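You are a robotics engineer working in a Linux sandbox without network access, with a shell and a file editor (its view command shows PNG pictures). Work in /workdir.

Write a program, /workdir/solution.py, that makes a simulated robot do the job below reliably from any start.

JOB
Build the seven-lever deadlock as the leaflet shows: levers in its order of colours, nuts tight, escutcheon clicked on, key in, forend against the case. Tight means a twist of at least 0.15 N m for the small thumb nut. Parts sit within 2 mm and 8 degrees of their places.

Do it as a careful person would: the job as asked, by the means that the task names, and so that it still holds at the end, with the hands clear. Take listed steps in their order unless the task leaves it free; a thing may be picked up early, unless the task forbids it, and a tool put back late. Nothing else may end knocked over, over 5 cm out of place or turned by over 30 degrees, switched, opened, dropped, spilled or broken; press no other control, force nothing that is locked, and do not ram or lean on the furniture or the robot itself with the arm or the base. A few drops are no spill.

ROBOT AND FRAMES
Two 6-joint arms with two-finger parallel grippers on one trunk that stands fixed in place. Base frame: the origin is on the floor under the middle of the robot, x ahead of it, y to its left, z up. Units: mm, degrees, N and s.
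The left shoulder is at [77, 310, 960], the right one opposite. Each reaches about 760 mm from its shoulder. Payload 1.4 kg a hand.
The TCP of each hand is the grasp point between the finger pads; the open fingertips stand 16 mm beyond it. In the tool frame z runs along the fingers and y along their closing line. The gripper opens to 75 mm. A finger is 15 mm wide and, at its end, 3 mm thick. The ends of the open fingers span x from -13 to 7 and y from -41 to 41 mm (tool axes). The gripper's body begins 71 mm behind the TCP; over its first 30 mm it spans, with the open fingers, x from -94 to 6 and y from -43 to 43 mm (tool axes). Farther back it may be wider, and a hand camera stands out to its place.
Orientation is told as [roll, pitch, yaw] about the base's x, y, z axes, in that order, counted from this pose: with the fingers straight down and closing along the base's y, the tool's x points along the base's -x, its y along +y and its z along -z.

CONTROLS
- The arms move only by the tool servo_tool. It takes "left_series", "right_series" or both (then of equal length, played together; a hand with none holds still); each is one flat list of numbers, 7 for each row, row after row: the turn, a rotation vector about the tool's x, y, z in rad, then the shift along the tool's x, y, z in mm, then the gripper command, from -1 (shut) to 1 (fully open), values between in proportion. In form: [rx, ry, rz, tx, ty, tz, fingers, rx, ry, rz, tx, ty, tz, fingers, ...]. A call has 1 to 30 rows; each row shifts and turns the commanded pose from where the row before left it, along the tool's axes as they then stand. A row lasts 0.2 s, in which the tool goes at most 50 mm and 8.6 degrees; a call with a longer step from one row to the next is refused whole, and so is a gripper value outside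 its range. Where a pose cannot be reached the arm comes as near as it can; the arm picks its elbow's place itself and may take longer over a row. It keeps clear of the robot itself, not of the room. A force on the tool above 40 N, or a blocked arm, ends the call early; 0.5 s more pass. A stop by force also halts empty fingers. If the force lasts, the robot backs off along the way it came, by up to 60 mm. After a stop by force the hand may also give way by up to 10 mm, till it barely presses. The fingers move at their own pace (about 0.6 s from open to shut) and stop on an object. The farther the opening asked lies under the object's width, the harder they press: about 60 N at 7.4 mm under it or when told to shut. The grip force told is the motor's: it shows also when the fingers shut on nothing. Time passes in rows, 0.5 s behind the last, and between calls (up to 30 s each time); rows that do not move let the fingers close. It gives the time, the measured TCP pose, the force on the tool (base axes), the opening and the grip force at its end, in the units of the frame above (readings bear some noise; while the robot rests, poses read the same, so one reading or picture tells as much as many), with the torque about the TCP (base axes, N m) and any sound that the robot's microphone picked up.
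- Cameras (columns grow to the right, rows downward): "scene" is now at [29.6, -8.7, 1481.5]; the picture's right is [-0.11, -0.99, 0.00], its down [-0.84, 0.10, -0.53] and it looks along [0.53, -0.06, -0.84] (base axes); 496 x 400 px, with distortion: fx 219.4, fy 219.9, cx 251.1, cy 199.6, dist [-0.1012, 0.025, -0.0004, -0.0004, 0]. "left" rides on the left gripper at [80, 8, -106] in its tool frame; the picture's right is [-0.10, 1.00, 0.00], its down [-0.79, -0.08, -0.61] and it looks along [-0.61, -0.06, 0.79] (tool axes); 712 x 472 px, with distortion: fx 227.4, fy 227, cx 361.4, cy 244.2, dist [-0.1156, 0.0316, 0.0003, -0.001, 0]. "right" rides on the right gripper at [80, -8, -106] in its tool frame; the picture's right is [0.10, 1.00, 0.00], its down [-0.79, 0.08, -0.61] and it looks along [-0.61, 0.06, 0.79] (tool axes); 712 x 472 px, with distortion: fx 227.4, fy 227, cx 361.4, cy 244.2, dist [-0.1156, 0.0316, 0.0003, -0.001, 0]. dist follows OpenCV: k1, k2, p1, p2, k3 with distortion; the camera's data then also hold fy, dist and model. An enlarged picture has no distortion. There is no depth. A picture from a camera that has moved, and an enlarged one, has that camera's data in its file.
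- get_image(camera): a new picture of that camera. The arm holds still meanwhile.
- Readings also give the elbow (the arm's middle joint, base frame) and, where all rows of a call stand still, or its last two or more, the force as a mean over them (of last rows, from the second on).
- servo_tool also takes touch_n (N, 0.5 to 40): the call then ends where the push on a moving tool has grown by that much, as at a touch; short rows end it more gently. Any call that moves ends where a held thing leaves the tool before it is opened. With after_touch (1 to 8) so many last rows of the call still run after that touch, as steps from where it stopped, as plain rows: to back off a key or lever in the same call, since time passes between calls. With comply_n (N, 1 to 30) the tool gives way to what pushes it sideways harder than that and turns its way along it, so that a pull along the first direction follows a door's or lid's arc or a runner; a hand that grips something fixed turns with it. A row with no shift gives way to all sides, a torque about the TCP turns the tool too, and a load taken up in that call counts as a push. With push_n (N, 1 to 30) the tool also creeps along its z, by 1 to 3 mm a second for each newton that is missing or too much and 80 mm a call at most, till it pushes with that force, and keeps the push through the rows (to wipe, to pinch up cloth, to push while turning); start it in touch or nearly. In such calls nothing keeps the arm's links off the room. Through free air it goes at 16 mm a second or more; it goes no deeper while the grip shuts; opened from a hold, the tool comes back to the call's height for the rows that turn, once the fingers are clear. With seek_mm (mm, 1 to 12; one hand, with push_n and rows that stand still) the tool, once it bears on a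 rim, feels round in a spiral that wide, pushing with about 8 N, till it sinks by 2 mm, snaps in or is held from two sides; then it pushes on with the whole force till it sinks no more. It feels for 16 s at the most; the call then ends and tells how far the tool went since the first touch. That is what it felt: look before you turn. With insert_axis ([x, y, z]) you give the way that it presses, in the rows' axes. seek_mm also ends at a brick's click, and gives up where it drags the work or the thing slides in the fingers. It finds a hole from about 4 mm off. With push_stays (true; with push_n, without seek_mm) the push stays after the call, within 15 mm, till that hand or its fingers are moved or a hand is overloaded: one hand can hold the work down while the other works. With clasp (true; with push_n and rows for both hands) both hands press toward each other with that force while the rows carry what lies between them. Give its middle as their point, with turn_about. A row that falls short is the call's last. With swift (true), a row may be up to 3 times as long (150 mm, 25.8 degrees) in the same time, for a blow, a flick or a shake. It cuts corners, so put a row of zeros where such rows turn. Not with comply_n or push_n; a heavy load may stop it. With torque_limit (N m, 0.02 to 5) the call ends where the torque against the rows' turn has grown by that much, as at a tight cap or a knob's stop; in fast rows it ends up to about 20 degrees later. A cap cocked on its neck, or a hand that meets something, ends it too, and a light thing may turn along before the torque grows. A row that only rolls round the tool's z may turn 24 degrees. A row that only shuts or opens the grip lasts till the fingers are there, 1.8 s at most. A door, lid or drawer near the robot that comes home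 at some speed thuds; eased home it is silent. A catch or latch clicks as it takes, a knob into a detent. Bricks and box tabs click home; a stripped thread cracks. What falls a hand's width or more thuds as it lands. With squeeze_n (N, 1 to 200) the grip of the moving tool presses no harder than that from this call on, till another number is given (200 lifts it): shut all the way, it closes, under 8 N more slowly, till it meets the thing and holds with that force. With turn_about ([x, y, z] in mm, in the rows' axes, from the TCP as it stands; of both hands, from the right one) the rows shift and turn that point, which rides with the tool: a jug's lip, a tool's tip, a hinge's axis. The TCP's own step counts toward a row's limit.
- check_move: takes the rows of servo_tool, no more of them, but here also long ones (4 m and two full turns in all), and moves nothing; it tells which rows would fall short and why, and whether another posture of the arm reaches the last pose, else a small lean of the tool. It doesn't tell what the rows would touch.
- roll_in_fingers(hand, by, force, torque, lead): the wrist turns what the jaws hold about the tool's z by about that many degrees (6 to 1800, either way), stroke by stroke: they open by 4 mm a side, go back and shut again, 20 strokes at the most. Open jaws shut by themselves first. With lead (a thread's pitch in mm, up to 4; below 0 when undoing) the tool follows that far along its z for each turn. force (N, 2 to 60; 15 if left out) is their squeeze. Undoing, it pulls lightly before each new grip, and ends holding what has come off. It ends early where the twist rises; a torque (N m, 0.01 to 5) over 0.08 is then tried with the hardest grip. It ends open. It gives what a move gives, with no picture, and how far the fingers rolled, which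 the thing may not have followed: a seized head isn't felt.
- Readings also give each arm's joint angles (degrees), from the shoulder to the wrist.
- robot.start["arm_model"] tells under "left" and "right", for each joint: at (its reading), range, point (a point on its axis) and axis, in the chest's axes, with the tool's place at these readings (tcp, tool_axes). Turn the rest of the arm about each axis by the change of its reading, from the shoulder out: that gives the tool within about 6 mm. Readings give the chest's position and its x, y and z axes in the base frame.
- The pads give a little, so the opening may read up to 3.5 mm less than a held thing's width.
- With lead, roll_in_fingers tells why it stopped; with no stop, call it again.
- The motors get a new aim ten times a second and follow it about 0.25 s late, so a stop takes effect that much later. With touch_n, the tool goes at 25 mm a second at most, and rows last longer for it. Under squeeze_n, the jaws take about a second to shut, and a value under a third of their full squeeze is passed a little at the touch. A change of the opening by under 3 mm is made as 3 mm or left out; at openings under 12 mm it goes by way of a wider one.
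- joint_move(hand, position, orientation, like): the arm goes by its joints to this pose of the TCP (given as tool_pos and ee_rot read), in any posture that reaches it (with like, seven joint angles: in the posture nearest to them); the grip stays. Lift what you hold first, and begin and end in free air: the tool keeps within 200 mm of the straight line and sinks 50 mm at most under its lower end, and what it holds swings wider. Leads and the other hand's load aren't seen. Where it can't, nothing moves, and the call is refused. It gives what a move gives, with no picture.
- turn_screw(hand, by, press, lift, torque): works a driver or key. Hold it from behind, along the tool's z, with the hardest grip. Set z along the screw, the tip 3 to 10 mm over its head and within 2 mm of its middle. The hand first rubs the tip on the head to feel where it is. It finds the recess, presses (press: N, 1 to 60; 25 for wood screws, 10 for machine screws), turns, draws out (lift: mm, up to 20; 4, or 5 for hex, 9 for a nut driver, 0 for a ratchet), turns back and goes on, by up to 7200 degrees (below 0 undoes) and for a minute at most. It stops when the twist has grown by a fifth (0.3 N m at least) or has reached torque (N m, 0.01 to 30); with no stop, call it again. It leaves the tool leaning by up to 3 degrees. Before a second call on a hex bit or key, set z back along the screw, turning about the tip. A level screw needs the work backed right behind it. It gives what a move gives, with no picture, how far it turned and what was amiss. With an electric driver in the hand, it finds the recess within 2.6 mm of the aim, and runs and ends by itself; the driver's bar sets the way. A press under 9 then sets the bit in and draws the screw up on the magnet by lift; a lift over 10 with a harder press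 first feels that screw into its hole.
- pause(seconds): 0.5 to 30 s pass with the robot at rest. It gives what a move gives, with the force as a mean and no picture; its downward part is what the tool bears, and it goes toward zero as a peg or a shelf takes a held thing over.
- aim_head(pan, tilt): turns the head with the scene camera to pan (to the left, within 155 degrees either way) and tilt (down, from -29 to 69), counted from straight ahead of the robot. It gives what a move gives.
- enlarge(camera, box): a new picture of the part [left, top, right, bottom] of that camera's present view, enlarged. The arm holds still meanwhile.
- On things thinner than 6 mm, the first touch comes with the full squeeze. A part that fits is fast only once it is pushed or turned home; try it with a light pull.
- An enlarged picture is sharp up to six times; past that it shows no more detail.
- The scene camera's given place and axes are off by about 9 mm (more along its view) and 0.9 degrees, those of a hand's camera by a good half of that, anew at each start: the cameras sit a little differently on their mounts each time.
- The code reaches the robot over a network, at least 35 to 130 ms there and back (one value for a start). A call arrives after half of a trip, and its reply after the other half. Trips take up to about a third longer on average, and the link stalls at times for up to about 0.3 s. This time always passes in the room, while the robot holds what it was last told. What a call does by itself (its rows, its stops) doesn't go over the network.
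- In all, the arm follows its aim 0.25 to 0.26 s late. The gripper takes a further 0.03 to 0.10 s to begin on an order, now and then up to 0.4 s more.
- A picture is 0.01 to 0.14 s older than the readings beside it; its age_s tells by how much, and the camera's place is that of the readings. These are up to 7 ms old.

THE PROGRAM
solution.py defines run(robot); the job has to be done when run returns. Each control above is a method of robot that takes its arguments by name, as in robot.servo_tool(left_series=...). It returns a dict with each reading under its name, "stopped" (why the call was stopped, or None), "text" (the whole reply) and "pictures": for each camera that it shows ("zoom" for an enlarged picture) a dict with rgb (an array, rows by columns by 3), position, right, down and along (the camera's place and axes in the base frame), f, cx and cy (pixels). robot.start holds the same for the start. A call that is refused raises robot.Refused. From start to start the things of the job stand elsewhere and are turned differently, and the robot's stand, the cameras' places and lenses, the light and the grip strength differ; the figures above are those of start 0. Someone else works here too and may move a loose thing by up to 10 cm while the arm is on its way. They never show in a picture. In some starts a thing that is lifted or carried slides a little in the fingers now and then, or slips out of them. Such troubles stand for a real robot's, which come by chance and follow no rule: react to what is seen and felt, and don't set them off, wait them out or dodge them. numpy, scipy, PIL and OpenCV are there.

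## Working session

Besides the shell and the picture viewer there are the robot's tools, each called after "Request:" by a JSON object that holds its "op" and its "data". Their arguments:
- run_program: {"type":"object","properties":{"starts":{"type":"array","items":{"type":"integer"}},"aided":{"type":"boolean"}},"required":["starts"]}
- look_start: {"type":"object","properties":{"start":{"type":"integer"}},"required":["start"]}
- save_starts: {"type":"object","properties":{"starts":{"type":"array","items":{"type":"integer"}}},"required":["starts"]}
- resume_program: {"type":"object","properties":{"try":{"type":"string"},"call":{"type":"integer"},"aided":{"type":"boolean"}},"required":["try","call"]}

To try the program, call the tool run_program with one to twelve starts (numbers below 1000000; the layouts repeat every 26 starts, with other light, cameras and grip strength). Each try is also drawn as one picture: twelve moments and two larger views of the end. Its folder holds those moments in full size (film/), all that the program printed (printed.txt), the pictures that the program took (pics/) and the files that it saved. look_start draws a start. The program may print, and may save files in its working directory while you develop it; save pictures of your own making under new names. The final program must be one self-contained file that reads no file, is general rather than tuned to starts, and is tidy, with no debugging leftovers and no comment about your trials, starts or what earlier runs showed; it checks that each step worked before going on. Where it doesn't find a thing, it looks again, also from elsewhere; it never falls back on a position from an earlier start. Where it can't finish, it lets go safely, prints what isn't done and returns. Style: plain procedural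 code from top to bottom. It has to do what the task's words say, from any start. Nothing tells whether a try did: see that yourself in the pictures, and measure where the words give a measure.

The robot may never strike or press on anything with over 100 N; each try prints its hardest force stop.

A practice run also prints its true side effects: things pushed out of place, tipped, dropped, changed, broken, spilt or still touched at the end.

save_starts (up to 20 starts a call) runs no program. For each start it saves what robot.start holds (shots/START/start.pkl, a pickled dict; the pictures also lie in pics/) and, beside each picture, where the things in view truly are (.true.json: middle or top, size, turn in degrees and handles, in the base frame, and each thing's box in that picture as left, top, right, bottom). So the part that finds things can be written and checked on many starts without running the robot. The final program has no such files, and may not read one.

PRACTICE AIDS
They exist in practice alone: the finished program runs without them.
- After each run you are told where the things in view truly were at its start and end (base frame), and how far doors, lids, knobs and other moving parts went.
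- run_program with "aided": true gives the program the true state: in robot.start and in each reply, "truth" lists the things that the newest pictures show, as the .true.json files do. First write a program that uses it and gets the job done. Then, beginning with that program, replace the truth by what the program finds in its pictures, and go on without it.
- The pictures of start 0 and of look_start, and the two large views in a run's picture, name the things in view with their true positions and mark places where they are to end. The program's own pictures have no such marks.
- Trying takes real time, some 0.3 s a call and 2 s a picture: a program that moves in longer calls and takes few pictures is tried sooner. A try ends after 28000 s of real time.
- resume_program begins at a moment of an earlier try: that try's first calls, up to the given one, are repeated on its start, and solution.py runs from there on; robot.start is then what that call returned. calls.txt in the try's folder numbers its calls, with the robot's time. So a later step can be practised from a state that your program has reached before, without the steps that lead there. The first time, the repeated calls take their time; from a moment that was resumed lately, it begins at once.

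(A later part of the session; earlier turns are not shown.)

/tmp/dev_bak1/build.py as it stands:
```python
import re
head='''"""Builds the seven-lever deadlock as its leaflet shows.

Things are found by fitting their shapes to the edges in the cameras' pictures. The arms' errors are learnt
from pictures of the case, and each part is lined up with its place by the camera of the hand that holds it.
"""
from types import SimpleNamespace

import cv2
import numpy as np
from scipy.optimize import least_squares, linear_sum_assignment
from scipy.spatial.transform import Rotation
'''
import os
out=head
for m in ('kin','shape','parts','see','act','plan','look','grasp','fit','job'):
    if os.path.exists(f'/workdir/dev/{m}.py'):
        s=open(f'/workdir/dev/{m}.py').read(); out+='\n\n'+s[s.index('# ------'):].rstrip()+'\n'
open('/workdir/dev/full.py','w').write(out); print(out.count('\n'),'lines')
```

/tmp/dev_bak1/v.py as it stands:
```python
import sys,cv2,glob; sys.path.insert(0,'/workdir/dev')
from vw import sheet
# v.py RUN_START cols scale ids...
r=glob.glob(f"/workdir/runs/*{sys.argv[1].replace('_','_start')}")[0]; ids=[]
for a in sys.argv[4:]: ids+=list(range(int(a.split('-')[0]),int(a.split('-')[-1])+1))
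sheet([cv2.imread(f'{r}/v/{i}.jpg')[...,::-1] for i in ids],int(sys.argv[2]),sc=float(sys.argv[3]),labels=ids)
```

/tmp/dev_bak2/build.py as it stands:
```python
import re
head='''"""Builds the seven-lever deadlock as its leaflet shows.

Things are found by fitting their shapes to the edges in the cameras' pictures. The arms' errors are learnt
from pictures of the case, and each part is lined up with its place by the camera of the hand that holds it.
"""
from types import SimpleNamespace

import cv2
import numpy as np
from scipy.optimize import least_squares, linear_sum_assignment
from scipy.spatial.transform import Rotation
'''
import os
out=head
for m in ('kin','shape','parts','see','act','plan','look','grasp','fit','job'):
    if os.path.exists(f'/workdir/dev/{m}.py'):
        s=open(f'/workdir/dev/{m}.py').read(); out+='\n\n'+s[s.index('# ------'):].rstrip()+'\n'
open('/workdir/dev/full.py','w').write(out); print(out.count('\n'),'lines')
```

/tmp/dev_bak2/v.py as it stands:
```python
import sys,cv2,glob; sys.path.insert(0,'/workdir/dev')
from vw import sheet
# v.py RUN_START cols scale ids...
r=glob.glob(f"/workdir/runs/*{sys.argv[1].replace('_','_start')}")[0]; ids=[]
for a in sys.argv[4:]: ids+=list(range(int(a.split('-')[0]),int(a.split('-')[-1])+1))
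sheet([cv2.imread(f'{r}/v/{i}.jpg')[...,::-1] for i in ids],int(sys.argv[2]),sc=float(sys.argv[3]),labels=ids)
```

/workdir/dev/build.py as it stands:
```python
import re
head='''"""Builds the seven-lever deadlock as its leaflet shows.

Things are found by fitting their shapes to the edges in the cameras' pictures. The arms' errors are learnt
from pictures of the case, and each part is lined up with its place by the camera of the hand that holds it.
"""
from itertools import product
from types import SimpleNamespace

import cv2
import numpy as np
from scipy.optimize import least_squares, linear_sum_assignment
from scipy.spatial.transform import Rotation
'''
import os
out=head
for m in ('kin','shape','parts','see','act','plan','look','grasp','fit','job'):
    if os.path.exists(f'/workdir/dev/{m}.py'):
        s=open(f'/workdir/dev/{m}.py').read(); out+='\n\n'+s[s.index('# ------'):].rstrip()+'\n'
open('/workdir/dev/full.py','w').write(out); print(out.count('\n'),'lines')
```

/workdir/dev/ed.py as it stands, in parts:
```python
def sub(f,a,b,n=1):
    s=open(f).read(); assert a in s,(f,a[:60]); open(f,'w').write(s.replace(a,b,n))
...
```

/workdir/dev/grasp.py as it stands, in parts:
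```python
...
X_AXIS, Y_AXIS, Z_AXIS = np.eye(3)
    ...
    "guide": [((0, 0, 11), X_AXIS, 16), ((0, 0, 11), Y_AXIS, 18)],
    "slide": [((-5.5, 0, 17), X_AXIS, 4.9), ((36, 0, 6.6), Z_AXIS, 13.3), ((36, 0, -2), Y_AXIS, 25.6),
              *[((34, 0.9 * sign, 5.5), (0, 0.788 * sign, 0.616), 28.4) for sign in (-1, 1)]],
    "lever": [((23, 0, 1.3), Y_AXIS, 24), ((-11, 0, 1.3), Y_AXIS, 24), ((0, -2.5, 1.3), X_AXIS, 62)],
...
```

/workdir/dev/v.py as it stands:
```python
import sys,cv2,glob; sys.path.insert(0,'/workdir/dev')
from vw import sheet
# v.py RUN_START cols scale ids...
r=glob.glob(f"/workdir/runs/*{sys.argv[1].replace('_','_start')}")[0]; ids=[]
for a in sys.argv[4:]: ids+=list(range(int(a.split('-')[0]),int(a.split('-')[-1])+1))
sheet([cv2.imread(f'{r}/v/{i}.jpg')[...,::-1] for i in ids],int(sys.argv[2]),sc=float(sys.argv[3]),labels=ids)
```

```bash
cd /workdir/dev; sed -n 300,560p look.py; cat x2.py; cat res.sh lg.sh sm.py final.py
```

```text
    return len(outline(view, shape, T, hide)[0]) / (len(outline(view, shape, T, margin=-1e4)[0]) + 1)


def take_bearings(view, thing, point):
    """Corrects where a hand's view of a thing was taken from, by the lock, a stand or a part on one near the point; False where none shows."""
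    shapes = [placed(lock_shape(), of_kind("case")[0].pose), *[shape for shape in S.stands if len(shape["ends"])]]
    shapes += [placed(looks(t), t.pose) for t in S.things if t.stand is not None and t is not thing]
    marks = [(shape, pose(corners(shape, np.eye(4)).mean(0))) for shape in shapes]
    hide = screens(view, [])
    for shape, F in sorted(marks, key=lambda mark: np.linalg.norm(mark[1][:2, 3] - point[:2]))[:3]:
        shape, guess = placed(shape, inv(F)), inv(view["pose"]) @ F
        if shown_share(view, shape, guess, hide) > 0.6:
            fits = [search(view, shape, guess @ flat(z=z), 14, 0, (1, 1, 2, 6, 6, 6), hide, 2) for z in (-7, 0, 7)]
            T, score = max(fits, key=lambda fit: fit[1])
            note("bearings", score, inv(guess) @ T)
            if score > 0.5:
                view["pose"] = shifted(view["pose"], (F - view["pose"] @ T)[:3, 3])
                place_hand(view["name"], view["pose"] @ inv(S.arms[view["name"]].mount))
                return True
    return False


def float_of(thing, T, play):
    """How far a part that seems to be perched at T is above what it lies on, within play."""
    return np.clip(headroom(height_maps(thing)["tight"], apply(T, surface(thing.shape["quads"], 2.0))), -play, play)


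def locate(side, thing):
    """Measures a loose thing's pose with a hand's camera; False where it is not there."""
    rest, sway = rest_of(thing), 5 if thing.perched else 0.5
    shape, L, spread = placed(looks(thing), rest), thing.pose @ inv(rest), (sway, sway, 4, 6, 6, 3)
    halves = (0, 180) if not thing.sure and thing.kind in ("guide", "escutcheon", "forend", "cover", "key") else (0,)
    for radius, turn, heights in ((9, 10, (0,)), (24, 20, (-7, 0, 7))):
        view = look(side, corners(shape, L, np.r_[1, 1, 0] * (40 if thing.perched else radius + 3)))
        play = 2 if thing.perched and take_bearings(view, thing, L[:3, 3]) else 10
        C, hide = inv(view["pose"]), screens(view, near(L[:3, 3], thing))
        turn *= thing.kind != "nut" or abs(rest[2, 2]) < 0.5
        fits = [max((search(view, shape, C @ L @ flat(z=z, yaw=yaw), radius, turn, spread, hide) for z in heights), key=lambda fit: fit[1])
                for yaw in halves]
        T, score = fits[int(fits[-1][1] > fits[0][1] + 0.1 * (thing.stand is not None))]
        note("locate", thing, [f[1] for f in fits], inv(L) @ view["pose"] @ T)
        if score > least_score(thing):
            break
    else:
        return False
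    if thing.kind == "lever" and not thing.sure:
        shapes = [lever_shape(cut) for cut in range(len(BELLIES))]
        (T, _), thing.shape = max(((refine(view, s, T, T, spread, hide, (2.5, 1.5, 1)), s) for s in shapes), key=lambda fit: fit[0][1])
    W = view["pose"] @ T
    if thing.perched:
        error = float_of(thing, W @ rest, play)
    else:
        W, error = flat(*W[:3, 3], yaw_of(W)), W[2, 3] - L[2, 3]
    place_hand(side, shifted(hand(side), (0, 0, -error)))
    thing.pose, thing.sure = shifted(W, (0, 0, -error)) @ rest, True
    return True


def search_views(last):
    """Views in which to look for a lost thing, each with the middle and half size of what it shows."""
    if last is not None:
        yield look_round(last, 90), last, 80
        park()
        yield top_view(), TOP[:3, 3], TOP_HALF
    spots = [np.array([x, y, TABLE]) for x in (230, 400, 570, 720) for y in range(-425, 426, 170)]
    for spot in spots if last is None else sorted(spots, key=lambda spot: np.linalg.norm(spot - last)):
        yield look_round(spot, 110), spot, 100


def find_missing():
    """Looks with the hands for the parts that the scene camera does not show."""
    views = search_views(None)
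    while missing := [kind for kind, count in KIT.items() if len(of_kind(kind)) < count]:
        view, centre, half = next(views, (None, None, None))
        if centre is None:
            raise Stuck(f"the {missing[0]} is nowhere to be seen")
        for kind in missing if view else ():
            S.things += pick_out(view, sightings(view, kind, centre, half, 10), KIT[kind] - len(of_kind(kind)), S.things)


def lying_fits(view, thing, centre, half, tilts, guesses=()):
    """The poses in which a loose part may lie within half of centre, on the top or perched on something, the likeliest first."""
    C, top, own = inv(view["pose"]), height_maps(thing)["tight"], surface(thing.shape["quads"], 3.0)
    twins, leaflet = [C @ t.pose for t in of_kind(thing.kind) if t is not thing], of_kind("leaflet")[0]
    hide = np.concatenate([screens(view, []), 0.2 * apply(C @ leaflet.pose, block(-218, 218, -3, 305, -1, 0)["quads"])])
    around = centre + np.mgrid[-1:1:41j, -1:1:41j, 0:1].reshape(3, -1).T * np.r_[np.ones(2) * half + 30, 0]
    highest = min(heights_at(top, around).max(), TABLE + RIM + COVER)

    def is_twin(W):
        T = C @ W
        alike = [other for other in twins if thing.kind == "nut" or abs(T[:3, 0] @ other[:3, 0]) > 0.98]
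        return any(np.linalg.norm(T[:3, 3] * other[2, 3] / T[2, 3] - other[:3, 3]) < 6 for other in alike)

    def covered(W):
        return np.mean(heights_at(top, apply(W, own)) > TABLE)

    def fit(W, rest, may_perch=True):
        shape, L = placed(looks(thing), rest), C @ W @ inv(rest)
        for perched in {covered(W) > 0, covered(W) > 0.4} & {False, may_perch}:
            sway = 12 if perched else 1
            T, score = refine(view, shape, L, L, (sway, sway, 5, 5, 5, 6), hide)
            P, shown = view["pose"] @ T, len(outline(view, shape, T, hide)[0])
            rests = abs(headroom(top, apply(P @ rest, own))) < 11 if perched else abs(P[2, 3] - TABLE) < 11 and tilt_of(P) < 6
            if rests and score > least_score(thing) and shown_share(view, shape, T, hide) > 0.5 and not is_twin(P @ rest):
                worth = (score - 0.2 - 0.03 * perched) * np.sqrt(shown * T[2, 3] / view["f"])
                fits.append(SimpleNamespace(pose=P @ rest, score=score, perched=perched, worth=worth))

    fits = []
    for W, z in product(guesses, (-5, 0, 5)):
        rest = rest_of(SimpleNamespace(kind=thing.kind, pose=W))
        for T in scan(view, placed(looks(thing), rest), C @ W @ inv(rest) @ flat(z=z), 12, 6, hide, 2):
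            fit(view["pose"] @ T @ rest, rest)
    for rest, tilt in product(RESTS[thing.kind][thing.kind == "key":None if thing.sure or thing.kind != "lever" else 1], tilts):
        Q, size = pose(R=rot((*tilt, 0))) @ rest, np.ptp(apply(rest, own), axis=0)
        squat = size[2] < 1.5 * size[:2].min()
        for height in np.arange(TABLE + 8 * any(tilt), highest + 8 if squat else TABLE + 1, 20 if any(tilt) else 17):
            poses = [view["pose"] @ T @ Q for T in scan(view, placed(looks(thing), Q), C @ flat(*centre[:2], height), half, 180, count=12)]
            poses = [W for W in poses if abs(headroom(top, apply(W, own))) < 14 or height == TABLE and covered(W) < 0.4]
            for W in [W for W in poses if not is_twin(W)][:3]:
                fit(W, rest, squat)
    return sorted(fits, key=lambda found: -found.worth)


def look_closely(thing, T):
    """A close view of a part that may lie at T, from another side than the last view; None where no hand can have one."""
    maps, spots, options = height_maps(), apply(T, surface(thing.shape["quads"], 5.0)), []
    middle, other_eye = middle_of(thing, T), eye(S.working or "scene")[:3, 3]
    quads = np.concatenate([shape["quads"] for shape in (ROBOT, *S.stands, *[placed(looks(t), t.pose) for t in near(middle, thing)])])
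    for side, distance in product(SIGN, (55, 90)):
        for q in viewpoints(side, middle, maps, distance):
            C = forward(side, q) @ S.arms[side].mount
            P = apply(inv(C), spots)
            P = P[~hidden(P, apply(inv(C), quads))]
            if len(P) > 3 and trunk_cost(side, forward(side, q), 75) < np.inf:
                a, b = (v / np.linalg.norm(v) for v in (C[:3, 3] - middle, other_eye - middle))
                area = cv2.contourArea(cv2.convexHull(np.float32(P[:, :2] / P[:, 2:])))
                options.append((area * min(0.3 + np.linalg.norm(a - b), 0.8) * (1 + (side == S.working)), side, q))
    if not options:
        return None
    _, side, q = max(options, key=lambda option: option[0])
    S.arms[side].opening = 75.0
    travel(side, forward(side, q), 25)
    return look(side, corners(thing.shape, T, 30))


def confirm(thing, found):
    """Looks closely whether a lost part lies as it was found, and takes its pose where it does."""
    view, middle = look_closely(thing, found.pose), middle_of(thing, found.pose)
    if view is None:
        return False
    play = 2 if take_bearings(view, thing, middle) else 10
    fits = lying_fits(view, thing, middle, 20, TILTS[:1], [found.pose])
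    if (fits or [found])[0].perched:
        fits = sorted(fits + lying_fits(view, thing, middle, 20, TILTS[1:]), key=lambda fit: -fit.worth)
    note("confirm", thing, found.pose, [(f.score, f.worth, f.pose) for f in fits[:2]])
    agreed = fits and max(gap(fits[0].pose, found.pose)) < 12
    if not fits or max(fits[0].score - 0.05, agreed * (fits[0].score + found.score) / 2) < least_score(thing) + 0.04:
        return False
    thing.pose, thing.perched, thing.missed = fits[0].pose, fits[0].perched, []
    if thing.perched:
        thing.pose = shifted(thing.pose, (0, 0, -float_of(thing, thing.pose, play)))
    else:
        put_level(thing)
    return True


def put_level(thing):
    """Takes it that a part lies level on the bare top."""
    L = thing.pose @ inv(rest_of(thing))
    thing.pose, thing.perched, thing.missed = flat(*L[:2, 3], TABLE, yaw_of(L)) @ rest_of(thing), False, []


def find_again(thing):
    """Looks for a part that is not where it was: round that place, on the whole top, then everywhere from close by."""
    last, tried = middle_of(thing), []
    if thing.stand is not None:
        S.stands.append(placed(thing.stand, thing.pose))
        thing.home, thing.stand = thing.pose, None

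    def tries_left(found):
        return 1 + (found.score > least_score(thing) + 0.2) - sum(np.linalg.norm(middle_of(thing, found.pose) - p) < 12 for p in tried)

    for view, centre, half in search_views(last):
        if view and view["name"] != "scene":
            take_bearings(view, thing, centre)
        for tilts, least in ((TILTS[:1], least_score(thing) + 0.1), (TILTS, 0)) if view else ():
            fits = lying_fits(view, thing, centre, half, tilts, [thing.home])
            note("lying", thing, [(f.score, f.worth, f.pose) for f in fits[:3]])
            for _ in range(2):
                fits = [found for found in fits if found.score > least and tries_left(found) > 0]
                if fits:
                    if confirm(thing, fits[0]):
                        note("found again", thing, thing.pose, thing.perched)
                        return
                    tried.append(middle_of(thing, fits[0].pose))
    raise Stuck(f"the {thing.kind} is nowhere to be seen")


def held_pose():
    return hand(S.working) @ S.in_hand


def lock_shape():
    """The case with all that is built into it and shows, in the case's frame."""
    frame = inv(of_kind("case")[0].pose)
    return join(*[placed(t.shape, frame @ t.pose) for t in S.things if t.built and t.kind != "cover"])


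def look_at_lock(side):
    """Finds where the hand truly is from a picture of the lock; gives the view, or None where the lock does not show."""
    case = of_kind("case")[0]
    points = corners(SHAPES["case"], case.pose, (4, -8, 0))
    if S.held:
        points = np.vstack([points, corners(S.held.shape, held_pose(), 6)])
    view = look(side, points)
    hide = screens(view, [t for t in near(case.pose[:3, 3]) if not t.built])
    if S.held:
        hide = np.concatenate([hide, apply(inv(view["pose"]) @ held_pose(), looks(S.held)["quads"])])
    guess, shape, spread = inv(view["pose"]) @ case.pose, lock_shape(), (0.3, 0.3, 0.6, 4, 4, 3)
    T, score = max(refine(view, shape, guess, guess, spread, hide), search(view, shape, guess, 6, 0, spread, hide, 1), key=lambda fit: fit[1])
    for z in (0, -9, 9):
        if score < 0.42:
            T, score = max((T, score), search(view, shape, guess @ flat(z=z), 22, 3, (1.5, 1.5, 2, 6, 6, 6), hide), key=lambda fit: fit[1])
    note("lock", score, inv(guess) @ T)
    if score < 0.36:
        return None
    view["pose"] = case.pose @ inv(T)
    place_hand(side, view["pose"] @ inv(S.arms[side].mount))
    return view


def find_in_hand(views):
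    """Measures how the held part sits in the fingers, where it may have slid; False where it does not show well enough."""
    guess, shape, H = held_pose(), looks(S.held), hand(S.working)
    sights = [(view, inv(view["pose"]), screens(view, near(H[:3, 3]))) for view in views]
    turns = S.held.kind != "nut"
    spread = (1.5, 1.5, 1.5 if turns else 0.01, 2, 2, 2)

    def best(starts):
        return max((refine_in(sights, shape, P, P, spread) for P in starts), key=lambda fit: fit[1], default=(guess, 0.0))

    def scanned(P, radius, turn, count):
        view, C, hide = sights[0]
        return [] if S.held.kind in ON_EDGE else [view["pose"] @ T for T in scan(view, shape, C @ P, radius, turn * turns, hide, count)]

    T, score = best([guess])
    slid = [shifted(guess, 4 * H[:3, :3] @ (np.cos(a), 0, np.sin(a))) for a in np.arange(8) * np.pi / 4]
    other = best(slid + scanned(guess, 4, 4, 2))
    T, score = other if other[1] > score + 0.03 else (T, score)
    if score < (0.3 if S.held.kind == "cover" else 0.5):
        tilted = [H @ pose((0, 0, 12 + z), rot((0, tilt, 0))) @ flat(z=-12) @ S.in_hand for tilt in range(-21, 22, 7) for z in (-3, 0, 3)]
        other = best([Q for P in tilted for Q in scanned(P, 7, 6, 1) or [P]])
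        T, score = other if other[1] > score + 0.1 else (T, score)
    note("in hand", S.held, score, inv(guess) @ T)
    if score > 0.33:
        S.in_hand = inv(H) @ T
    return score > 0.33
import sys; sys.path.insert(0,'/workdir/dev')
from harness import *
NM={'deadlock slide':'slide','key guide':'guide','keyhole escutcheon':'escutcheon','deadlock lever':'lever','small thumb nut':'nut','deadlock cover':'cover','deadlock key':'key','deadlock forend':'forend'}
LAY=pickle.load(open('/workdir/dev/layouts.pkl','rb'))
INJ=[]
_go=F.go_over
def go_over(side,T,margin):
    if INJ and S.held is not None and side==S.working and not S.arms[side].lost:
        where=INJ.pop(0); S.arms[side].offset=S.arms[side].usual; way=F.way_over(side,F.hand(side),T,margin)
        ps=np.array([(F.forward(side,q)@S.in_hand)[:2,3] for q in way]); d=np.linalg.norm(ps-ps[0 if where>=0 else -1],axis=1)
        k=int(np.argmin(abs(d-abs(where))))+1
        F.glide(side,way[:k]); F.set_jaws(side,S.width+14); note('INJECT',S.held,where); S.arms[side].lost=True; raise F.Slipped
    return _go(side,T,margin)
F.go_over=go_over
def truth(kind): return json.dumps([(x['centre'],x['yaw'],x['tilt']) for x in S.now.get('truth') or [] if NM.get(x['name'])==kind and np.linalg.norm(np.array(x['centre'][:2])-H['at'][:2])<40])
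_fa=F.find_again
def find_again(t):
    save('lost'); _fa(t); H['at']=F.middle_of(t); note('TRUTH',t,H['at'],F.yaw_of(t.pose),F.tilt_of(t.pose),truth(t.kind)); save('found')
F.find_again=find_again
def tumble(t,k):
    for _ in range(4):
        maps=(F.height_maps(),F.height_maps(t)); now=F.rest_of(t); opts=[]; spots=F.free_spots(t,maps[1]['tight'])
        for side in F.SIGN:
            for g in [g for g in F.grips_of(t,now,(t.pose@F.inv(now))[2,3],True) if F.gap(g.pose,g.held)[1]<1][::1 if t.kind!='nut' else 3]:
                P=F.lay_pose(t,g.held,g.width,F.RESTS[t.kind][k]); c,o=F.pick_cost(side,g,t.pose,maps) if P is not None else (np.inf,0)
                if c<np.inf:
                    cc,L=min(((F.lay_cost(side,L@P@g.held,o,maps[1]),L) for L in spots),key=lambda x:x[0])
                    if cc<np.inf: opts.append((c+cc,F.SimpleNamespace(side=side,grip=g,opening=o,spot=L@P)))
        if not opts: note('no tumble',t,k); return
        p=min(opts,key=lambda o:o[0])[1]; note('TUMBLE',t,k)
        try:
            if F.pick(t,p): F.set_down(p.side,p.spot); return
        except F.Slipped: F.after_slip(p.side,t); return
def right_only(t):
    for _ in range(8):
        if F.rest_of(t)[2,2]==1: F.find_again(t)
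        if F.rest_of(t)[2,2]==1: return
        p=F.plan_for(t)
        if p is None: note('NO PLAN',t); return
        note('plan',t,p.side,p.grip.pose,p.here,p.there,p.opening,p.spot)
        try:
            if F.pick(t,p): F.set_down(p.side,p.spot)
        except F.Slipped: F.after_slip(p.side,t)
def attempt(f,*a):
    try: f(*a)
    except F.Stuck as e:
        note('STUCK',str(e)); print(e)
        if S.held: F.set_down(S.working)
    INJ.clear(); save('step')
def inst(t,*inj): INJ[:]=inj; F.install(t)
def jobA():
    o=F.of_kind; g=o('guide')[0]
    attempt(tumble,g,1); attempt(inst,g); attempt(inst,o('slide')[0],-40)
    k=o('key')[0]; k.clear=23.0; attempt(inst,k,70); attempt(inst,o('forend')[0],0,60)
    e=o('escutcheon')[0]; attempt(tumble,e,1); attempt(tumble,e,5); attempt(right_only,e)
    n=o('nut')[0]; attempt(tumble,n,1); attempt(tumble,n,2); attempt(right_only,n)
def jobB():
    O=S.order; F.install(O[0]); F.install(O[1])
    inst(O[2],25,-15); save('l'); inst(O[3],-35,45); save('l'); tumble(O[4],1); inst(O[4]); save('l'); inst(O[5],-60,-1); save('l'); inst(O[6],12,-25); save('l'); inst(O[7],60); inst(O[8],-8); save('l'); inst(O[9],35,-25); save('c')
def job(robot):
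    F.begin(robot); F.prepare(); S.order=F.build_order(); save('ready'); c=F.of_kind('case')[0].pose[:2,3]
    n=min(range(20),key=lambda n:np.linalg.norm(LAY[n]['case']-c)); print('layout',n)
    (jobB if n%2 else jobA)(); F.park()
run=guard(job)
#!/bin/bash
# res.sh RUN_START call [count]
d=$(ls -d /workdir/runs/*${1/_/_start}*|head -1)
printf "import sys; sys.path.insert(0,'/workdir/dev')\nfrom harness import *\nrun=go_on('$d/cp_$2.pkl',${3:-99})\n" > /workdir/solution.py
#!/bin/bash
# lg.sh RUN [grep -v pattern]
f=$(ls -d /workdir/runs/*${1/_/_start})/log.txt
grep -vE "${2:- lock | in hand }" $f | cut -d' ' -f1,3- | cut -c1-${3:-130}
import sys,glob,re
# sm.py RUN [starts]: one line a part
for r in sorted(glob.glob(f'/workdir/runs/{int(sys.argv[1]):03d}_start*')):
    if len(sys.argv)>2 and r.split('start')[-1] not in sys.argv[2:]: continue
    print('==',r.split('/')[-1],end=''); cur=None; cnt={}
    def fl():
        global cnt
        if cnt: print(' '+' '.join(f'{k}{v}' for k,v in cnt.items()),end=''); cnt={}
    for l in open(r+'/log.txt'):
        w=l.split()
        if len(w)<4 or not w[0].isdigit():
            if 'Error' in l or 'Stuck' in l or 'Refused' in l or 'full.py' in l: fl(); print('\n   '+l.strip()[-110:],end='')
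            continue
        k=w[3]; rest=' '.join(w[4:])
        if k=='plan': fl(); print(f"\n{w[0]:>3} {w[2]} {w[4][:3]} {w[5][0]}{'' if w[-1]=='None' else ' STAGE'}",end='')
        elif k=='locate': s=re.findall(r'\(([^)]*)\)',rest)[0]; print(' L'+s.replace('0.','.').replace(' ','/'),end='')
        elif k in('peck','sink','height','nip','run'): cnt[k[0]]=cnt.get(k[0],0)+1
        elif k=='seated': fl(); print(' ='+' '.join(w[5:]).replace('0.','.'),end='')
        elif k in('lock','in','at','gripped','CHECKPOINT','before','nut','pressed','stroke','press','poke','poked','let','sight'): pass
        else: fl(); print(f" <{w[0]} {k} {rest[:90]}>",end='')
    fl(); print()
# writes the self-contained program
import re,subprocess,sys
subprocess.run([sys.executable,'/workdir/dev/build.py'])
s=''.join(l for l in open('/workdir/dev/full.py') if not l.lstrip().startswith('note('))
assert 'note(' not in s and 'nutyaw' not in s
compile(s,'x','exec'); open(sys.argv[1] if len(sys.argv)>1 else '/workdir/solution.py','w').write(s); print(s.count('\n'))
```

```bash
cd /workdir/dev; python3 build.py; cat ../solution.py
```

```text
2320 lines
import sys; sys.path.insert(0,'/workdir/dev')
from harness import *
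run=go_on('/workdir/runs/037_start2/cp_148.pkl',1)
```

Request:
{"op": "resume_program", "data": {"try": "037_start2", "call": 148, "aided": true}}

```text
start 2: the program ran to its end; ended at 524 s after 58 calls; force stops 0; side effects: none; picture: runs/040_start2/film.png
truly, at the start (base frame, mm): deadlock slide middle [236.0, 73.0, 751.0], turned 13.0 degrees; key guide middle [347.0, -235.0, 751.0], turned 137.0 degrees; deadlock lever middle [267.0, 305.0, 759.0], turned -153.0 degrees; deadlock lever middle [421.0, 308.0, 759.0], turned 174.0 degrees; deadlock lever middle [217.0, 410.0, 759.0], turned -153.0 degrees; deadlock lever middle [415.0, 192.0, 759.0], turned 179.0 degrees; deadlock lever middle [292.0, 253.0, 759.0], turned -158.0 degrees; deadlock lever middle [242.0, 357.0, 759.0], turned -154.0 degrees; deadlock lever middle [418.0, 250.0, 759.0], turned 179.0 degrees; deadlock cover middle [373.0, -76.0, 760.0], turned -117.0 degrees; deadlock key middle [521.0, -131.0, 781.0], turned -72.0 degrees; deadlock forend middle [527.0, -318.0, 763.0], turned -80.0 degrees; small thumb nut middle [197.0, -199.0, 745.0], turned 19.0 degrees; small thumb nut middle [438.0, -309.0, 745.0], turned 43.0 degrees; keyhole escutcheon middle [281.0, -250.0, 746.0], turned 85.0 degrees; short lever rest middle [418.0, 250.0, 749.0], turned -93.0 degrees
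truly, at the end (base frame, mm): deadlock slide middle [395.0, 31.0, 776.0], turned -90.0 degrees; key guide middle [370.0, 49.0, 776.0], turned -90.0 degrees; deadlock lever middle [267.0, 305.0, 759.0], turned -153.0 degrees; deadlock lever middle [421.0, 308.0, 759.0], turned 174.0 degrees; deadlock lever middle [217.0, 410.0, 759.0], turned -153.0 degrees; deadlock lever middle [415.0, 192.0, 759.0], turned 179.0 degrees; deadlock lever middle [292.0, 253.0, 759.0], turned -158.0 degrees; deadlock lever middle [242.0, 357.0, 759.0], turned -154.0 degrees; deadlock lever middle [418.0, 250.0, 759.0], turned 179.0 degrees; deadlock cover middle [373.0, -76.0, 760.0], turned -117.0 degrees; deadlock key middle [521.0, -131.0, 781.0], turned -72.0 degrees; deadlock forend middle [527.0, -318.0, 763.0], turned -80.0 degrees; small thumb nut middle [197.0, -199.0, 745.0], turned 19.0 degrees; small thumb nut middle [438.0, -309.0, 745.0], turned 43.0 degrees; keyhole escutcheon middle [281.0, -250.0, 746.0], turned 85.0 degrees; latch plate middle [285.0, -611.0, 760.0], turned 3.0 degrees
```

```bash
cd /workdir/dev; ./lg.sh 40_2 ' lock ' 170
```

```text
148 v34 plan slide right [34.0 -6.2 -1.3|-8.6 -55.3 -159.8] 8.42 inf 46.40 [390.0 -218.5 757.4|-110.0 0.7 0.7]
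150 v35 locate slide (0.83) [1.6 5.0 1.5|-0.2 0.2 0.6]
155 v35 at grip [1.4 -0.7 0.2|0.2 0.1 0.1]
156 v35 gripped 28.20 28.40
162 v35 set down slide [-0.2 -1.3 3.0|-0.1 -0.3 0.2]
163 v35 let go 0.00 0.29 3
166 v35 plan slide right [-5.5 -8.7 20.8|-83.7 83.7 58.6] 0.24 inf 22.90 [358.5 -268.5 744.0|-8.8 21.2 -133.6]
168 v36 locate slide (0.67) [-3.9 1.9 -1.1|-1.3 -0.3 3.5]
170 v36 at grip [-0.1 1.2 0.4|-0.3 -0.0 -0.2]
171 v36 gripped 4.20 4.90
180 v36 set down slide [0.8 1.9 2.7|-0.2 -0.6 0.5]
181 v36 let go -0.57 0.39 12
184 v36 plan slide right [-5.5 -1.3 27.6|-122.0 122.0 10.7] 0.40 0.09 22.90 None
186 v37 locate slide (0.80) [1.5 3.9 -3.5|-0.6 -0.5 1.3]
189 v37 at grip [-0.8 0.1 -0.4|0.1 -0.0 0.2]
190 v37 gripped 3.80 4.90
192 v38 in hand slide 0.80 [-0.1 -0.0 -0.1|-0.8 -0.3 -0.2]
194 v39 in hand slide 0.77 [-0.1 0.0 -0.1|0.3 0.2 0.0]
196 v40 in hand slide 0.81 [-0.1 -0.0 -0.0|0.1 0.3 -0.1]
196 v40 peck 0 0.13 [-1.1 -1.8 26.5|0.8 0.0 0.1]
198 v41 in hand slide 0.83 [0.0 0.0 0.0|0.2 0.0 0.1]
198 v41 peck 1 -7.41 [0.2 -0.3 19.0|0.6 -0.1 -0.1]
199 v41 sink 0 18.99 8.92 0.65 (0.40 0.40 -1.50)
200 v41 sink 0 8.92 0.36 0.89 (-0.20 1.30 0.10)
200 v41 before release 0 (0.36 0.89)
201 v41 let go -5.14 -0.04 12
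205 v42 seated slide 0.80 0.80 [0.4 -0.2 0.1|0.4 -0.0 0.0]
205 v42 CHECKPOINT slide real 105
```

```bash
cd /workdir/dev; ls ../runs/037_start4/cp_* ../runs/037_start15/cp_* | xargs -n1 basename | tr '\n' ' '; ./res.sh 037_4 159 1; cat ../solution.py
```

```text
cp_112.pkl cp_118.pkl cp_132.pkl cp_139.pkl cp_162.pkl cp_177.pkl cp_183.pkl cp_196.pkl cp_204.pkl cp_236.pkl cp_241.pkl cp_269.pkl cp_294.pkl cp_307.pkl cp_313.pkl cp_327.pkl cp_334.pkl cp_354.pkl cp_367.pkl cp_373.pkl cp_386.pkl cp_392.pkl cp_412.pkl cp_427.pkl cp_434.pkl cp_468.pkl cp_478.pkl cp_51.pkl cp_516.pkl cp_529.pkl cp_569.pkl cp_573.pkl cp_132.pkl cp_147.pkl cp_154.pkl cp_159.pkl cp_173.pkl cp_180.pkl cp_246.pkl cp_353.pkl cp_364.pkl cp_371.pkl cp_388.pkl cp_395.pkl cp_426.pkl cp_434.pkl cp_476.pkl cp_481.pkl cp_539.pkl cp_54.pkl cp_543.pkl cp_557.pkl cp_563.pkl cp_598.pkl cp_602.pkl cp_641.pkl cp_655.pkl cp_662.pkl cp_667.pkl cp_684.pkl cp_700.pkl cp_705.pkl cp_73.pkl cp_90.pkl cp_94.pkl import sys; sys.path.insert(0,'/workdir/dev')
from harness import *
run=go_on('/workdir/runs/037_start4/cp_159.pkl',1)
```

Request:
{"op": "resume_program", "data": {"try": "037_start4", "call": 159, "aided": true}}

```text
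start 4: the program ran to its end; ended at 724 s after 39 calls; force stops 0; side effects: none; picture: runs/041_start4/film.png
truly, at the start (base frame, mm): deadlock slide middle [294.0, 26.0, 751.0], turned 102.0 degrees; key guide middle [452.0, -313.0, 751.0], turned 174.0 degrees; deadlock lever middle [365.0, 241.0, 759.0], turned 179.0 degrees; deadlock lever middle [513.0, 305.0, 759.0], turned -177.0 degrees; deadlock lever middle [371.0, 357.0, 759.0], turned 178.0 degrees; deadlock lever middle [526.0, 190.0, 759.0], turned -172.0 degrees; deadlock lever middle [362.0, 183.0, 759.0], turned 174.0 degrees; deadlock lever middle [368.0, 299.0, 759.0], turned 178.0 degrees; deadlock lever middle [520.0, 247.0, 759.0], turned -172.0 degrees; deadlock cover middle [344.0, -174.0, 760.0], turned -121.0 degrees; deadlock key middle [538.0, -81.0, 781.0], turned -104.0 degrees; deadlock forend middle [547.0, -292.0, 763.0], turned -98.0 degrees; small thumb nut middle [262.0, -148.0, 745.0], turned -124.0 degrees; small thumb nut middle [476.0, -383.0, 745.0], turned -64.0 degrees; keyhole escutcheon middle [373.0, -308.0, 746.0], turned -67.0 degrees; cover rest middle [344.0, -174.0, 749.0], turned -121.0 degrees
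truly, at the end (base frame, mm): deadlock slide middle [448.0, 7.0, 780.0], turned -90.0 degrees; key guide middle [420.0, -1.0, 776.0], turned -90.0 degrees; deadlock lever middle [365.0, 241.0, 759.0], turned 179.0 degrees; deadlock lever middle [513.0, 305.0, 759.0], turned -177.0 degrees; deadlock lever middle [371.0, 357.0, 759.0], turned 178.0 degrees; deadlock lever middle [526.0, 190.0, 759.0], turned -172.0 degrees; deadlock lever middle [362.0, 183.0, 759.0], turned 174.0 degrees; deadlock lever middle [368.0, 299.0, 759.0], turned 178.0 degrees; deadlock lever middle [520.0, 247.0, 759.0], turned -172.0 degrees; deadlock cover middle [344.0, -174.0, 760.0], turned -121.0 degrees; deadlock key middle [538.0, -81.0, 781.0], turned -104.0 degrees; deadlock forend middle [547.0, -292.0, 763.0], turned -98.0 degrees; small thumb nut middle [262.0, -148.0, 745.0], turned -124.0 degrees; small thumb nut middle [476.0, -383.0, 745.0], turned -64.0 degrees; keyhole escutcheon middle [373.0, -308.0, 746.0], turned -67.0 degrees; latch plate middle [335.0, -661.0, 760.0], turned 3.0 degrees
Stopped: plan limit. Not done: rest.
```

```bash
cd /workdir/dev; ./lg.sh 41_4 ' lock ' 170
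```

```text
159 v38 plan slide right [34.6 -0.0 -10.6|1.1 6.8 12.0] 7.78 inf 51.60 [301.1 -4.0 758.5|21.6 -164.3 -56.6]
161 v39 bearings 0.56 [-1.0 1.0 0.1|-0.4 -0.3 0.4]
161 v39 locate slide (0.86) [0.1 -0.1 -1.8|0.0 -0.6 0.0]
161 v39 plan slide left [28.1 -1.5 -8.3|-78.9 -5.8 -149.0] 10.47 inf 51.60 [303.1 -1.9 765.8|84.7 -138.6 -49.5]
164 v40 bearings 0.55 [-0.8 -2.9 -1.0|0.0 -0.2 -0.4]
164 v40 locate slide (0.74) [-0.9 0.6 -1.8|0.7 0.7 -0.9]
164 v40 plan slide right [35.1 0.1 -10.8|1.4 3.8 11.9] 11.65 inf 51.60 [301.1 -4.0 758.5|21.6 -164.3 -56.6]
167 v41 bearings 0.55 [-0.2 0.6 -0.2|-0.2 -0.1 0.3]
167 v41 locate slide (0.87) [1.6 -0.3 -2.0|0.1 -0.5 0.5]
170 v41 at grip [-0.0 0.3 -0.8|0.2 -0.1 0.3]
171 v41 gripped 30.00 25.60
173 v41 plan slide left [27.8 -1.5 -7.8|-82.8 -6.3 -146.9] 14.81 inf 51.60 [303.0 -1.8 767.5|86.3 -139.4 -50.9]
176 v42 bearings 0.62 [0.4 -1.7 -1.8|-0.0 -0.2 -0.4]
176 v42 locate slide (0.86) [0.7 9.5 -1.9|0.1 -0.0 -6.1]
178 v43 bearings 0.64 [-0.0 -0.9 -0.8|0.3 -0.3 -0.4]
178 v43 lying slide ((0.76 6.36 [454.2 5.8 785.6|-124.0 122.5 18.0]) (0.75 6.29 [454.8 6.6 788.9|-121.3 120.9 15.8]) (0.64 4.87 [455.1 5.8 788.3|123.7 -118.5 -31.0]))
181 v44 bearings 0.62 [1.5 1.7 -0.4|-0.2 1.0 0.1]
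181 v44 confirm slide [454.2 5.8 785.6|-124.0 122.5 18.0] ((0.85 7.15 [455.4 7.3 790.3|-120.6 120.6 14.0]) (0.84 7.14 [455.3 7.3 790.5|-120.8 120.9 14.1]))
181 v44 found again slide [455.4 7.3 790.5|-120.6 120.6 14.0] True
183 v45 bearings 0.67 [0.4 0.7 -1.2|0.0 0.3 0.0]
183 v45 lying slide ((0.65 4.93 [455.6 7.4 792.3|-125.7 123.2 16.6]) (0.63 4.46 [455.4 7.1 786.7|8.4 7.0 -89.7]) (0.60 4.33 [454.9 -1.8 811.3|-125.7 124.7 3.4]))
186 v46 bearings 0.58 [0.6 -0.8 -0.9|-0.0 0.4 -0.2]
186 v46 confirm slide [455.6 7.4 792.3|-125.7 123.2 16.6] ((0.80 6.46 [455.1 7.0 790.3|-120.2 119.8 14.0]) (0.80 6.43 [455.1 6.9 790.3|-120.1 119.9 13.9]))
186 v46 found again slide [455.1 7.0 790.5|-120.2 119.8 14.0] True
188 v47 bearings 0.65 [-0.4 -0.9 -1.4|0.2 -0.1 -0.4]
188 v47 lying slide ((0.76 6.37 [455.0 6.7 789.3|-121.5 121.1 16.3]) (0.56 3.90 [455.8 5.2 790.7|120.1 -114.5 -27.2]) (0.55 3.83 [455.9 10.5 791.9|121.1 -115.2 -29.3]))
191 v48 bearings 0.59 [-0.1 0.2 -0.8|-0.0 0.5 -0.1]
191 v48 confirm slide [455.0 6.7 789.3|-121.5 121.1 16.3] ((0.82 6.90 [455.1 7.0 790.5|-120.2 120.4 14.3]) (0.81 6.88 [454.7 6.8 790.9|-120.4 120.7 14.5]))
191 v48 found again slide [455.1 7.0 790.4|-120.2 120.4 14.3] True
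194 v49 bearings 0.64 [0.6 1.3 -1.8|0.4 0.1 -0.2]
194 v49 lying slide ((0.76 6.42 [455.1 6.7 789.3|-123.0 121.4 18.6]) (0.59 4.32 [455.8 9.5 791.2|122.9 -116.7 -27.9]) (0.53 3.56 [456.0 5.3 792.6|117.4 -112.6 -25.6]))
197 v50 bearings 0.60 [0.1 0.6 -0.7|-0.0 0.4 -0.0]
197 v50 confirm slide [455.1 6.7 789.3|-123.0 121.4 18.6] ((0.83 7.01 [454.9 6.9 790.7|-120.3 120.5 14.3]) (0.82 6.99 [454.7 6.8 790.8|-120.3 120.8 14.4]))
197 v50 found again slide [454.9 6.9 790.4|-120.3 120.5 14.3] True
```

```bash
cd /workdir/dev; python3 v.py 41_4 3 0.6 39 41 42 44 46 48
```

```text
(no output)
```

View /workdir/pics/m.png

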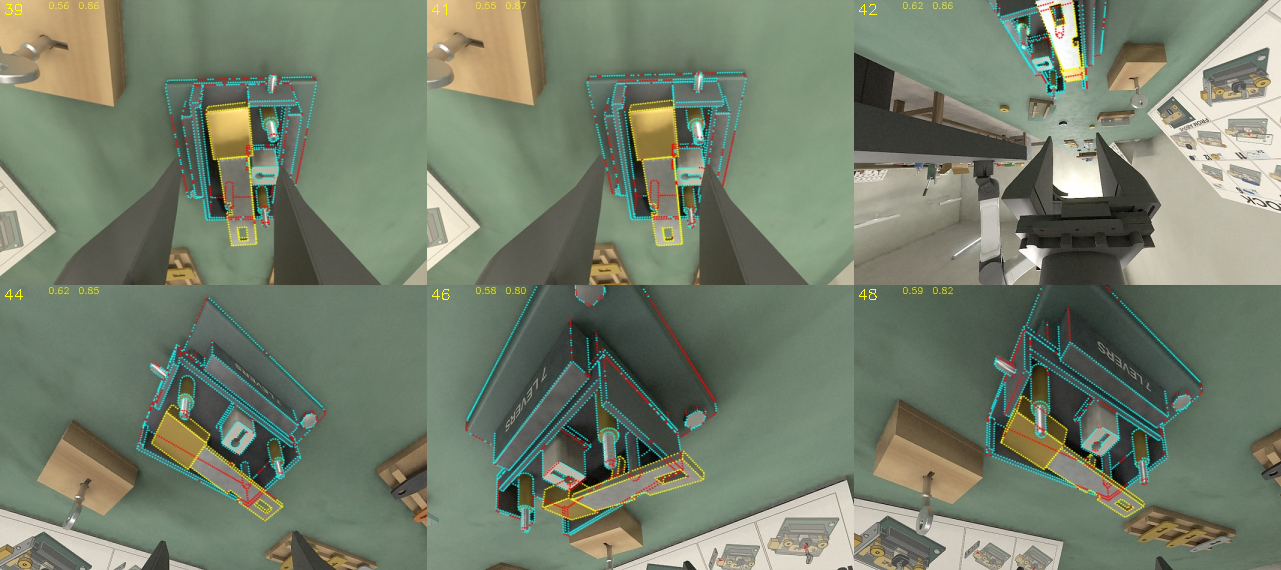

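```bash
cd /workdir/dev; cat > e.py <<'EOF'
from ed import *
sub('grasp.py','''((36, 0, -2), Y_AXIS, 25.6),
''','''((36, 0, -2), Y_AXIS, 25.6), ((-45, 0, -1), Y_AXIS, 20),
''')
EOF
python3 e.py; python3 build.py; cat p4.py; cat ed.py
```

```text
2320 lines
from f1 import *
from harness import fmt
F.note=lambda *a: print('   ',*[fmt(x) for x in a])
class Stop(Exception): pass
def tr(*a): raise Stop
F.travel=tr
for run,call,kind,P in (('37_2',148,'slide',None),('37_4',159,'slide',None),('37_15',529,'cover',pose((441.9,-102.3,752.2),rot((-17.9,16.4,-86.6)))),('37_2',160,'key',pose((473,-90,749),rot((61.4,75.3,79.4))))):
    ld(run,call); t=of_kind(kind)[0]; t0=time.time()
    if P is not None:
        t.pose=P; t.perched=kind=='cover'
        if t.perched: t.pose=shifted(P,(0,0,-float_of(t,P,2))); print(t.pose[2,3])
        else: put_level(t)
    p=plan_for(t); print(run,kind,p and [fmt(x) for x in (p.side,p.grip.pose,p.here,p.there,p.opening,p.spot)],round(time.time()-t0))
    try: F.nudge(t)
    except Stop: pass
    print(round(time.time()-t0))
def sub(f,a,b,n=1):
    s=open(f).read(); assert a in s,(f,a[:60]); open(f,'w').write(s.replace(a,b,n))
def between(f,a,b,new):
    s=open(f).read(); i=s.index(a); j=s.index(b,i) if b else len(s); open(f,'w').write(s[:i]+new+s[j:])
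```

Request:
{"op": "resume_program", "data": {"try": "037_start4", "call": 159, "aided": true}}

```text
start 4: the program ran to its end; ended at 774 s after 126 calls; force stops 0; side effects: none; picture: runs/042_start4/film.png
truly, at the start (base frame, mm): deadlock slide middle [294.0, 26.0, 751.0], turned 102.0 degrees; key guide middle [452.0, -313.0, 751.0], turned 174.0 degrees; deadlock lever middle [365.0, 241.0, 759.0], turned 179.0 degrees; deadlock lever middle [513.0, 305.0, 759.0], turned -177.0 degrees; deadlock lever middle [371.0, 357.0, 759.0], turned 178.0 degrees; deadlock lever middle [526.0, 190.0, 759.0], turned -172.0 degrees; deadlock lever middle [362.0, 183.0, 759.0], turned 174.0 degrees; deadlock lever middle [368.0, 299.0, 759.0], turned 178.0 degrees; deadlock lever middle [520.0, 247.0, 759.0], turned -172.0 degrees; deadlock cover middle [344.0, -174.0, 760.0], turned -121.0 degrees; deadlock key middle [538.0, -81.0, 781.0], turned -104.0 degrees; deadlock forend middle [547.0, -292.0, 763.0], turned -98.0 degrees; small thumb nut middle [262.0, -148.0, 745.0], turned -124.0 degrees; small thumb nut middle [476.0, -383.0, 745.0], turned -64.0 degrees; keyhole escutcheon middle [373.0, -308.0, 746.0], turned -67.0 degrees; cover rest middle [344.0, -174.0, 749.0], turned -121.0 degrees
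truly, at the end (base frame, mm): deadlock slide middle [445.0, -19.0, 776.0], turned -90.0 degrees; key guide middle [420.0, -1.0, 776.0], turned -90.0 degrees; deadlock lever middle [365.0, 241.0, 759.0], turned 179.0 degrees; deadlock lever middle [513.0, 305.0, 759.0], turned -177.0 degrees; deadlock lever middle [371.0, 357.0, 759.0], turned 178.0 degrees; deadlock lever middle [526.0, 190.0, 759.0], turned -172.0 degrees; deadlock lever middle [362.0, 183.0, 759.0], turned 174.0 degrees; deadlock lever middle [368.0, 299.0, 759.0], turned 178.0 degrees; deadlock lever middle [520.0, 247.0, 759.0], turned -172.0 degrees; deadlock cover middle [344.0, -174.0, 760.0], turned -121.0 degrees; deadlock key middle [538.0, -81.0, 781.0], turned -104.0 degrees; deadlock forend middle [547.0, -292.0, 763.0], turned -98.0 degrees; small thumb nut middle [262.0, -148.0, 745.0], turned -124.0 degrees; small thumb nut middle [476.0, -383.0, 745.0], turned -64.0 degrees; keyhole escutcheon middle [373.0, -308.0, 746.0], turned -67.0 degrees; latch plate middle [335.0, -661.0, 760.0], turned 3.0 degrees
```

```bash
cd /workdir/dev; ./lg.sh 42_4 ' lock ' 170
```

```text
159 v38 plan slide right [-43.4 -0.0 -10.6|-0.0 -11.2 0.0] 6.29 inf 38 [298.0 -3.5 758.5|41.8 156.1 53.8]
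161 v39 bearings 0.57 [-0.2 2.2 0.9|0.1 -0.2 0.1]
161 v39 locate slide (0.83) [-0.5 -0.0 -2.0|-0.1 -0.3 -0.1]
163 v39 at grip [0.5 0.2 0.3|-0.2 0.3 0.1]
164 v39 gripped 19.60 20
173 v39 set down slide [2.4 0.5 4.3|-1.2 0.4 -0.3]
174 v39 let go -4.75 0.74 12
177 v39 plan slide left [30.2 6.3 -1.4|37.6 19.3 6.6] 10.24 inf 46.40 [297.1 2.9 758.5|132.8 55.0 18.9]
180 v40 locate slide (0.79) [-0.6 3.6 0.1|0.5 -0.3 -1.3]
185 v40 at grip [-1.0 0.2 -0.4|0.1 -0.1 0.1]
186 v40 gripped 28.50 28.40
193 v40 set down slide [0.1 1.2 1.0|-0.0 -0.0 -0.1]
194 v40 let go -7.27 0.08 12
196 v40 plan slide left [34.4 6.1 -1.2|-0.0 58.6 -170.2] 10.00 inf 46.40 [295.8 -22.7 756.8|108.1 29.0 19.9]
199 v41 locate slide (0.74) [-2.4 -0.6 -1.0|0.5 0.2 0.1]
201 v41 at grip [-0.7 -0.5 -0.8|0.3 -0.3 0.2]
202 v41 gripped 28.40 28.40
209 v41 set down slide [-1.1 -2.9 3.2|1.2 -0.1 -0.1]
210 v41 let go -0.21 0.40 5
213 v41 plan slide right [-5.5 8.7 20.8|83.7 83.7 -58.6] 0.24 inf 22.90 [299.0 -61.8 744.0|6.3 23.5 148.4]
216 v42 locate slide (0.19) [-5.4 0.5 -0.7|-0.0 0.0 -5.2]
217 v43 locate slide (0.23) [-8.0 -20.0 6.5|-0.0 -0.0 -4.8]
220 v44 bearings 0.68 [-1.6 0.8 -0.4|-0.2 0.2 0.5]
220 v44 lying slide ((0.74 6.60 [303.8 -36.7 758.9|138.8 32.1 11.2]) (0.74 6.54 [303.9 -36.7 758.9|138.8 32.1 11.2]) (0.50 3.36 [307.6 -44.3 753.4|25.3 -113.3 -113.2]))
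223 v45 confirm slide [303.8 -36.7 758.9|138.8 32.1 11.2] ((0.83 6.62 [302.3 -37.2 758.0|139.0 32.2 11.0]) (0.83 6.62 [302.3 -37.2 758.0|139.0 32.2 11.1]))
223 v45 found again slide [302.3 -37.2 758.5|138.9 32.2 11.1] False
223 v45 plan slide left [34.4 6.1 -1.2|-0.0 58.6 -170.2] 10.00 inf 46.40 [297.8 -51.9 756.8|110.3 14.5 10.0]
226 v46 locate slide (0.78) [0.5 1.4 -0.4|0.5 0.2 -0.9]
229 v46 at grip [-0.2 -0.1 -0.1|-0.0 -0.1 -0.2]
230 v46 gripped 28.30 28.40
239 v46 set down slide [-2.5 -2.8 1.8|1.0 0.1 0.2]
240 v46 let go 0.00 1.84 8
243 v46 plan slide right [-5.5 8.7 20.8|83.7 83.7 -58.6] 0.24 inf 22.90 [479.5 -182.0 744.0|3.4 25.8 163.1]
246 v47 locate slide (0.65) [-2.4 1.2 -3.5|0.8 0.0 -4.2]
248 v47 at grip [-0.9 -0.5 0.8|0.3 -0.0 0.2]
249 v47 gripped 4.40 4.90
258 v47 set down slide [2.4 -0.5 4.0|-0.2 -0.4 -0.2]
259 v47 let go -1.79 0.30 12
262 v47 plan slide right [-4.2 -0.0 27.6|-179.3 0.0 15.7] 2.40 0.00 22.90 None
264 v48 locate slide (0.82) [-0.1 -2.0 -1.6|0.1 -0.2 -4.1]
267 v48 at grip [0.0 -0.5 -1.1|0.0 -0.0 0.1]
268 v48 gripped 4.40 4.90
270 v49 in hand slide 0.82 [-1.1 -0.1 2.1|-0.0 -0.7 -0.7]
272 v50 in hand slide 0.86 [0.3 -0.0 0.4|-0.1 0.1 -0.0]
274 v51 in hand slide 0.88 [0.0 -0.0 0.1|-0.0 0.0 -0.3]
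274 v51 peck 0 -1.91 [-2.5 -0.5 24.5|0.2 0.2 -0.2]
276 v52 in hand slide 0.89 [-0.1 -0.0 0.0|-0.0 0.2 -0.0]
276 v52 peck 1 -2.94 [0.8 -0.1 23.5|-0.0 0.5 0.2]
277 v52 sink 0 23.46 13.30 1.23 (0.20 -0.40 -0.80)
278 v52 sink 0 13.30 2.66 1.02 (0.50 1.30 -1.10)
279 v52 sink 0 2.66 0.98 0.95 (0.20 1.30 1.00)
279 v52 before release 0 (0.98 0.95)
280 v52 let go -10.49 0.52 12
284 v53 seated slide 0.90 0.90 [0.4 -0.0 0.3|-0.0 0.0 0.2]
284 v53 CHECKPOINT slide real 259
```

```bash
cd /workdir/dev; python3 final.py
```

```text
2320 lines
2290
```

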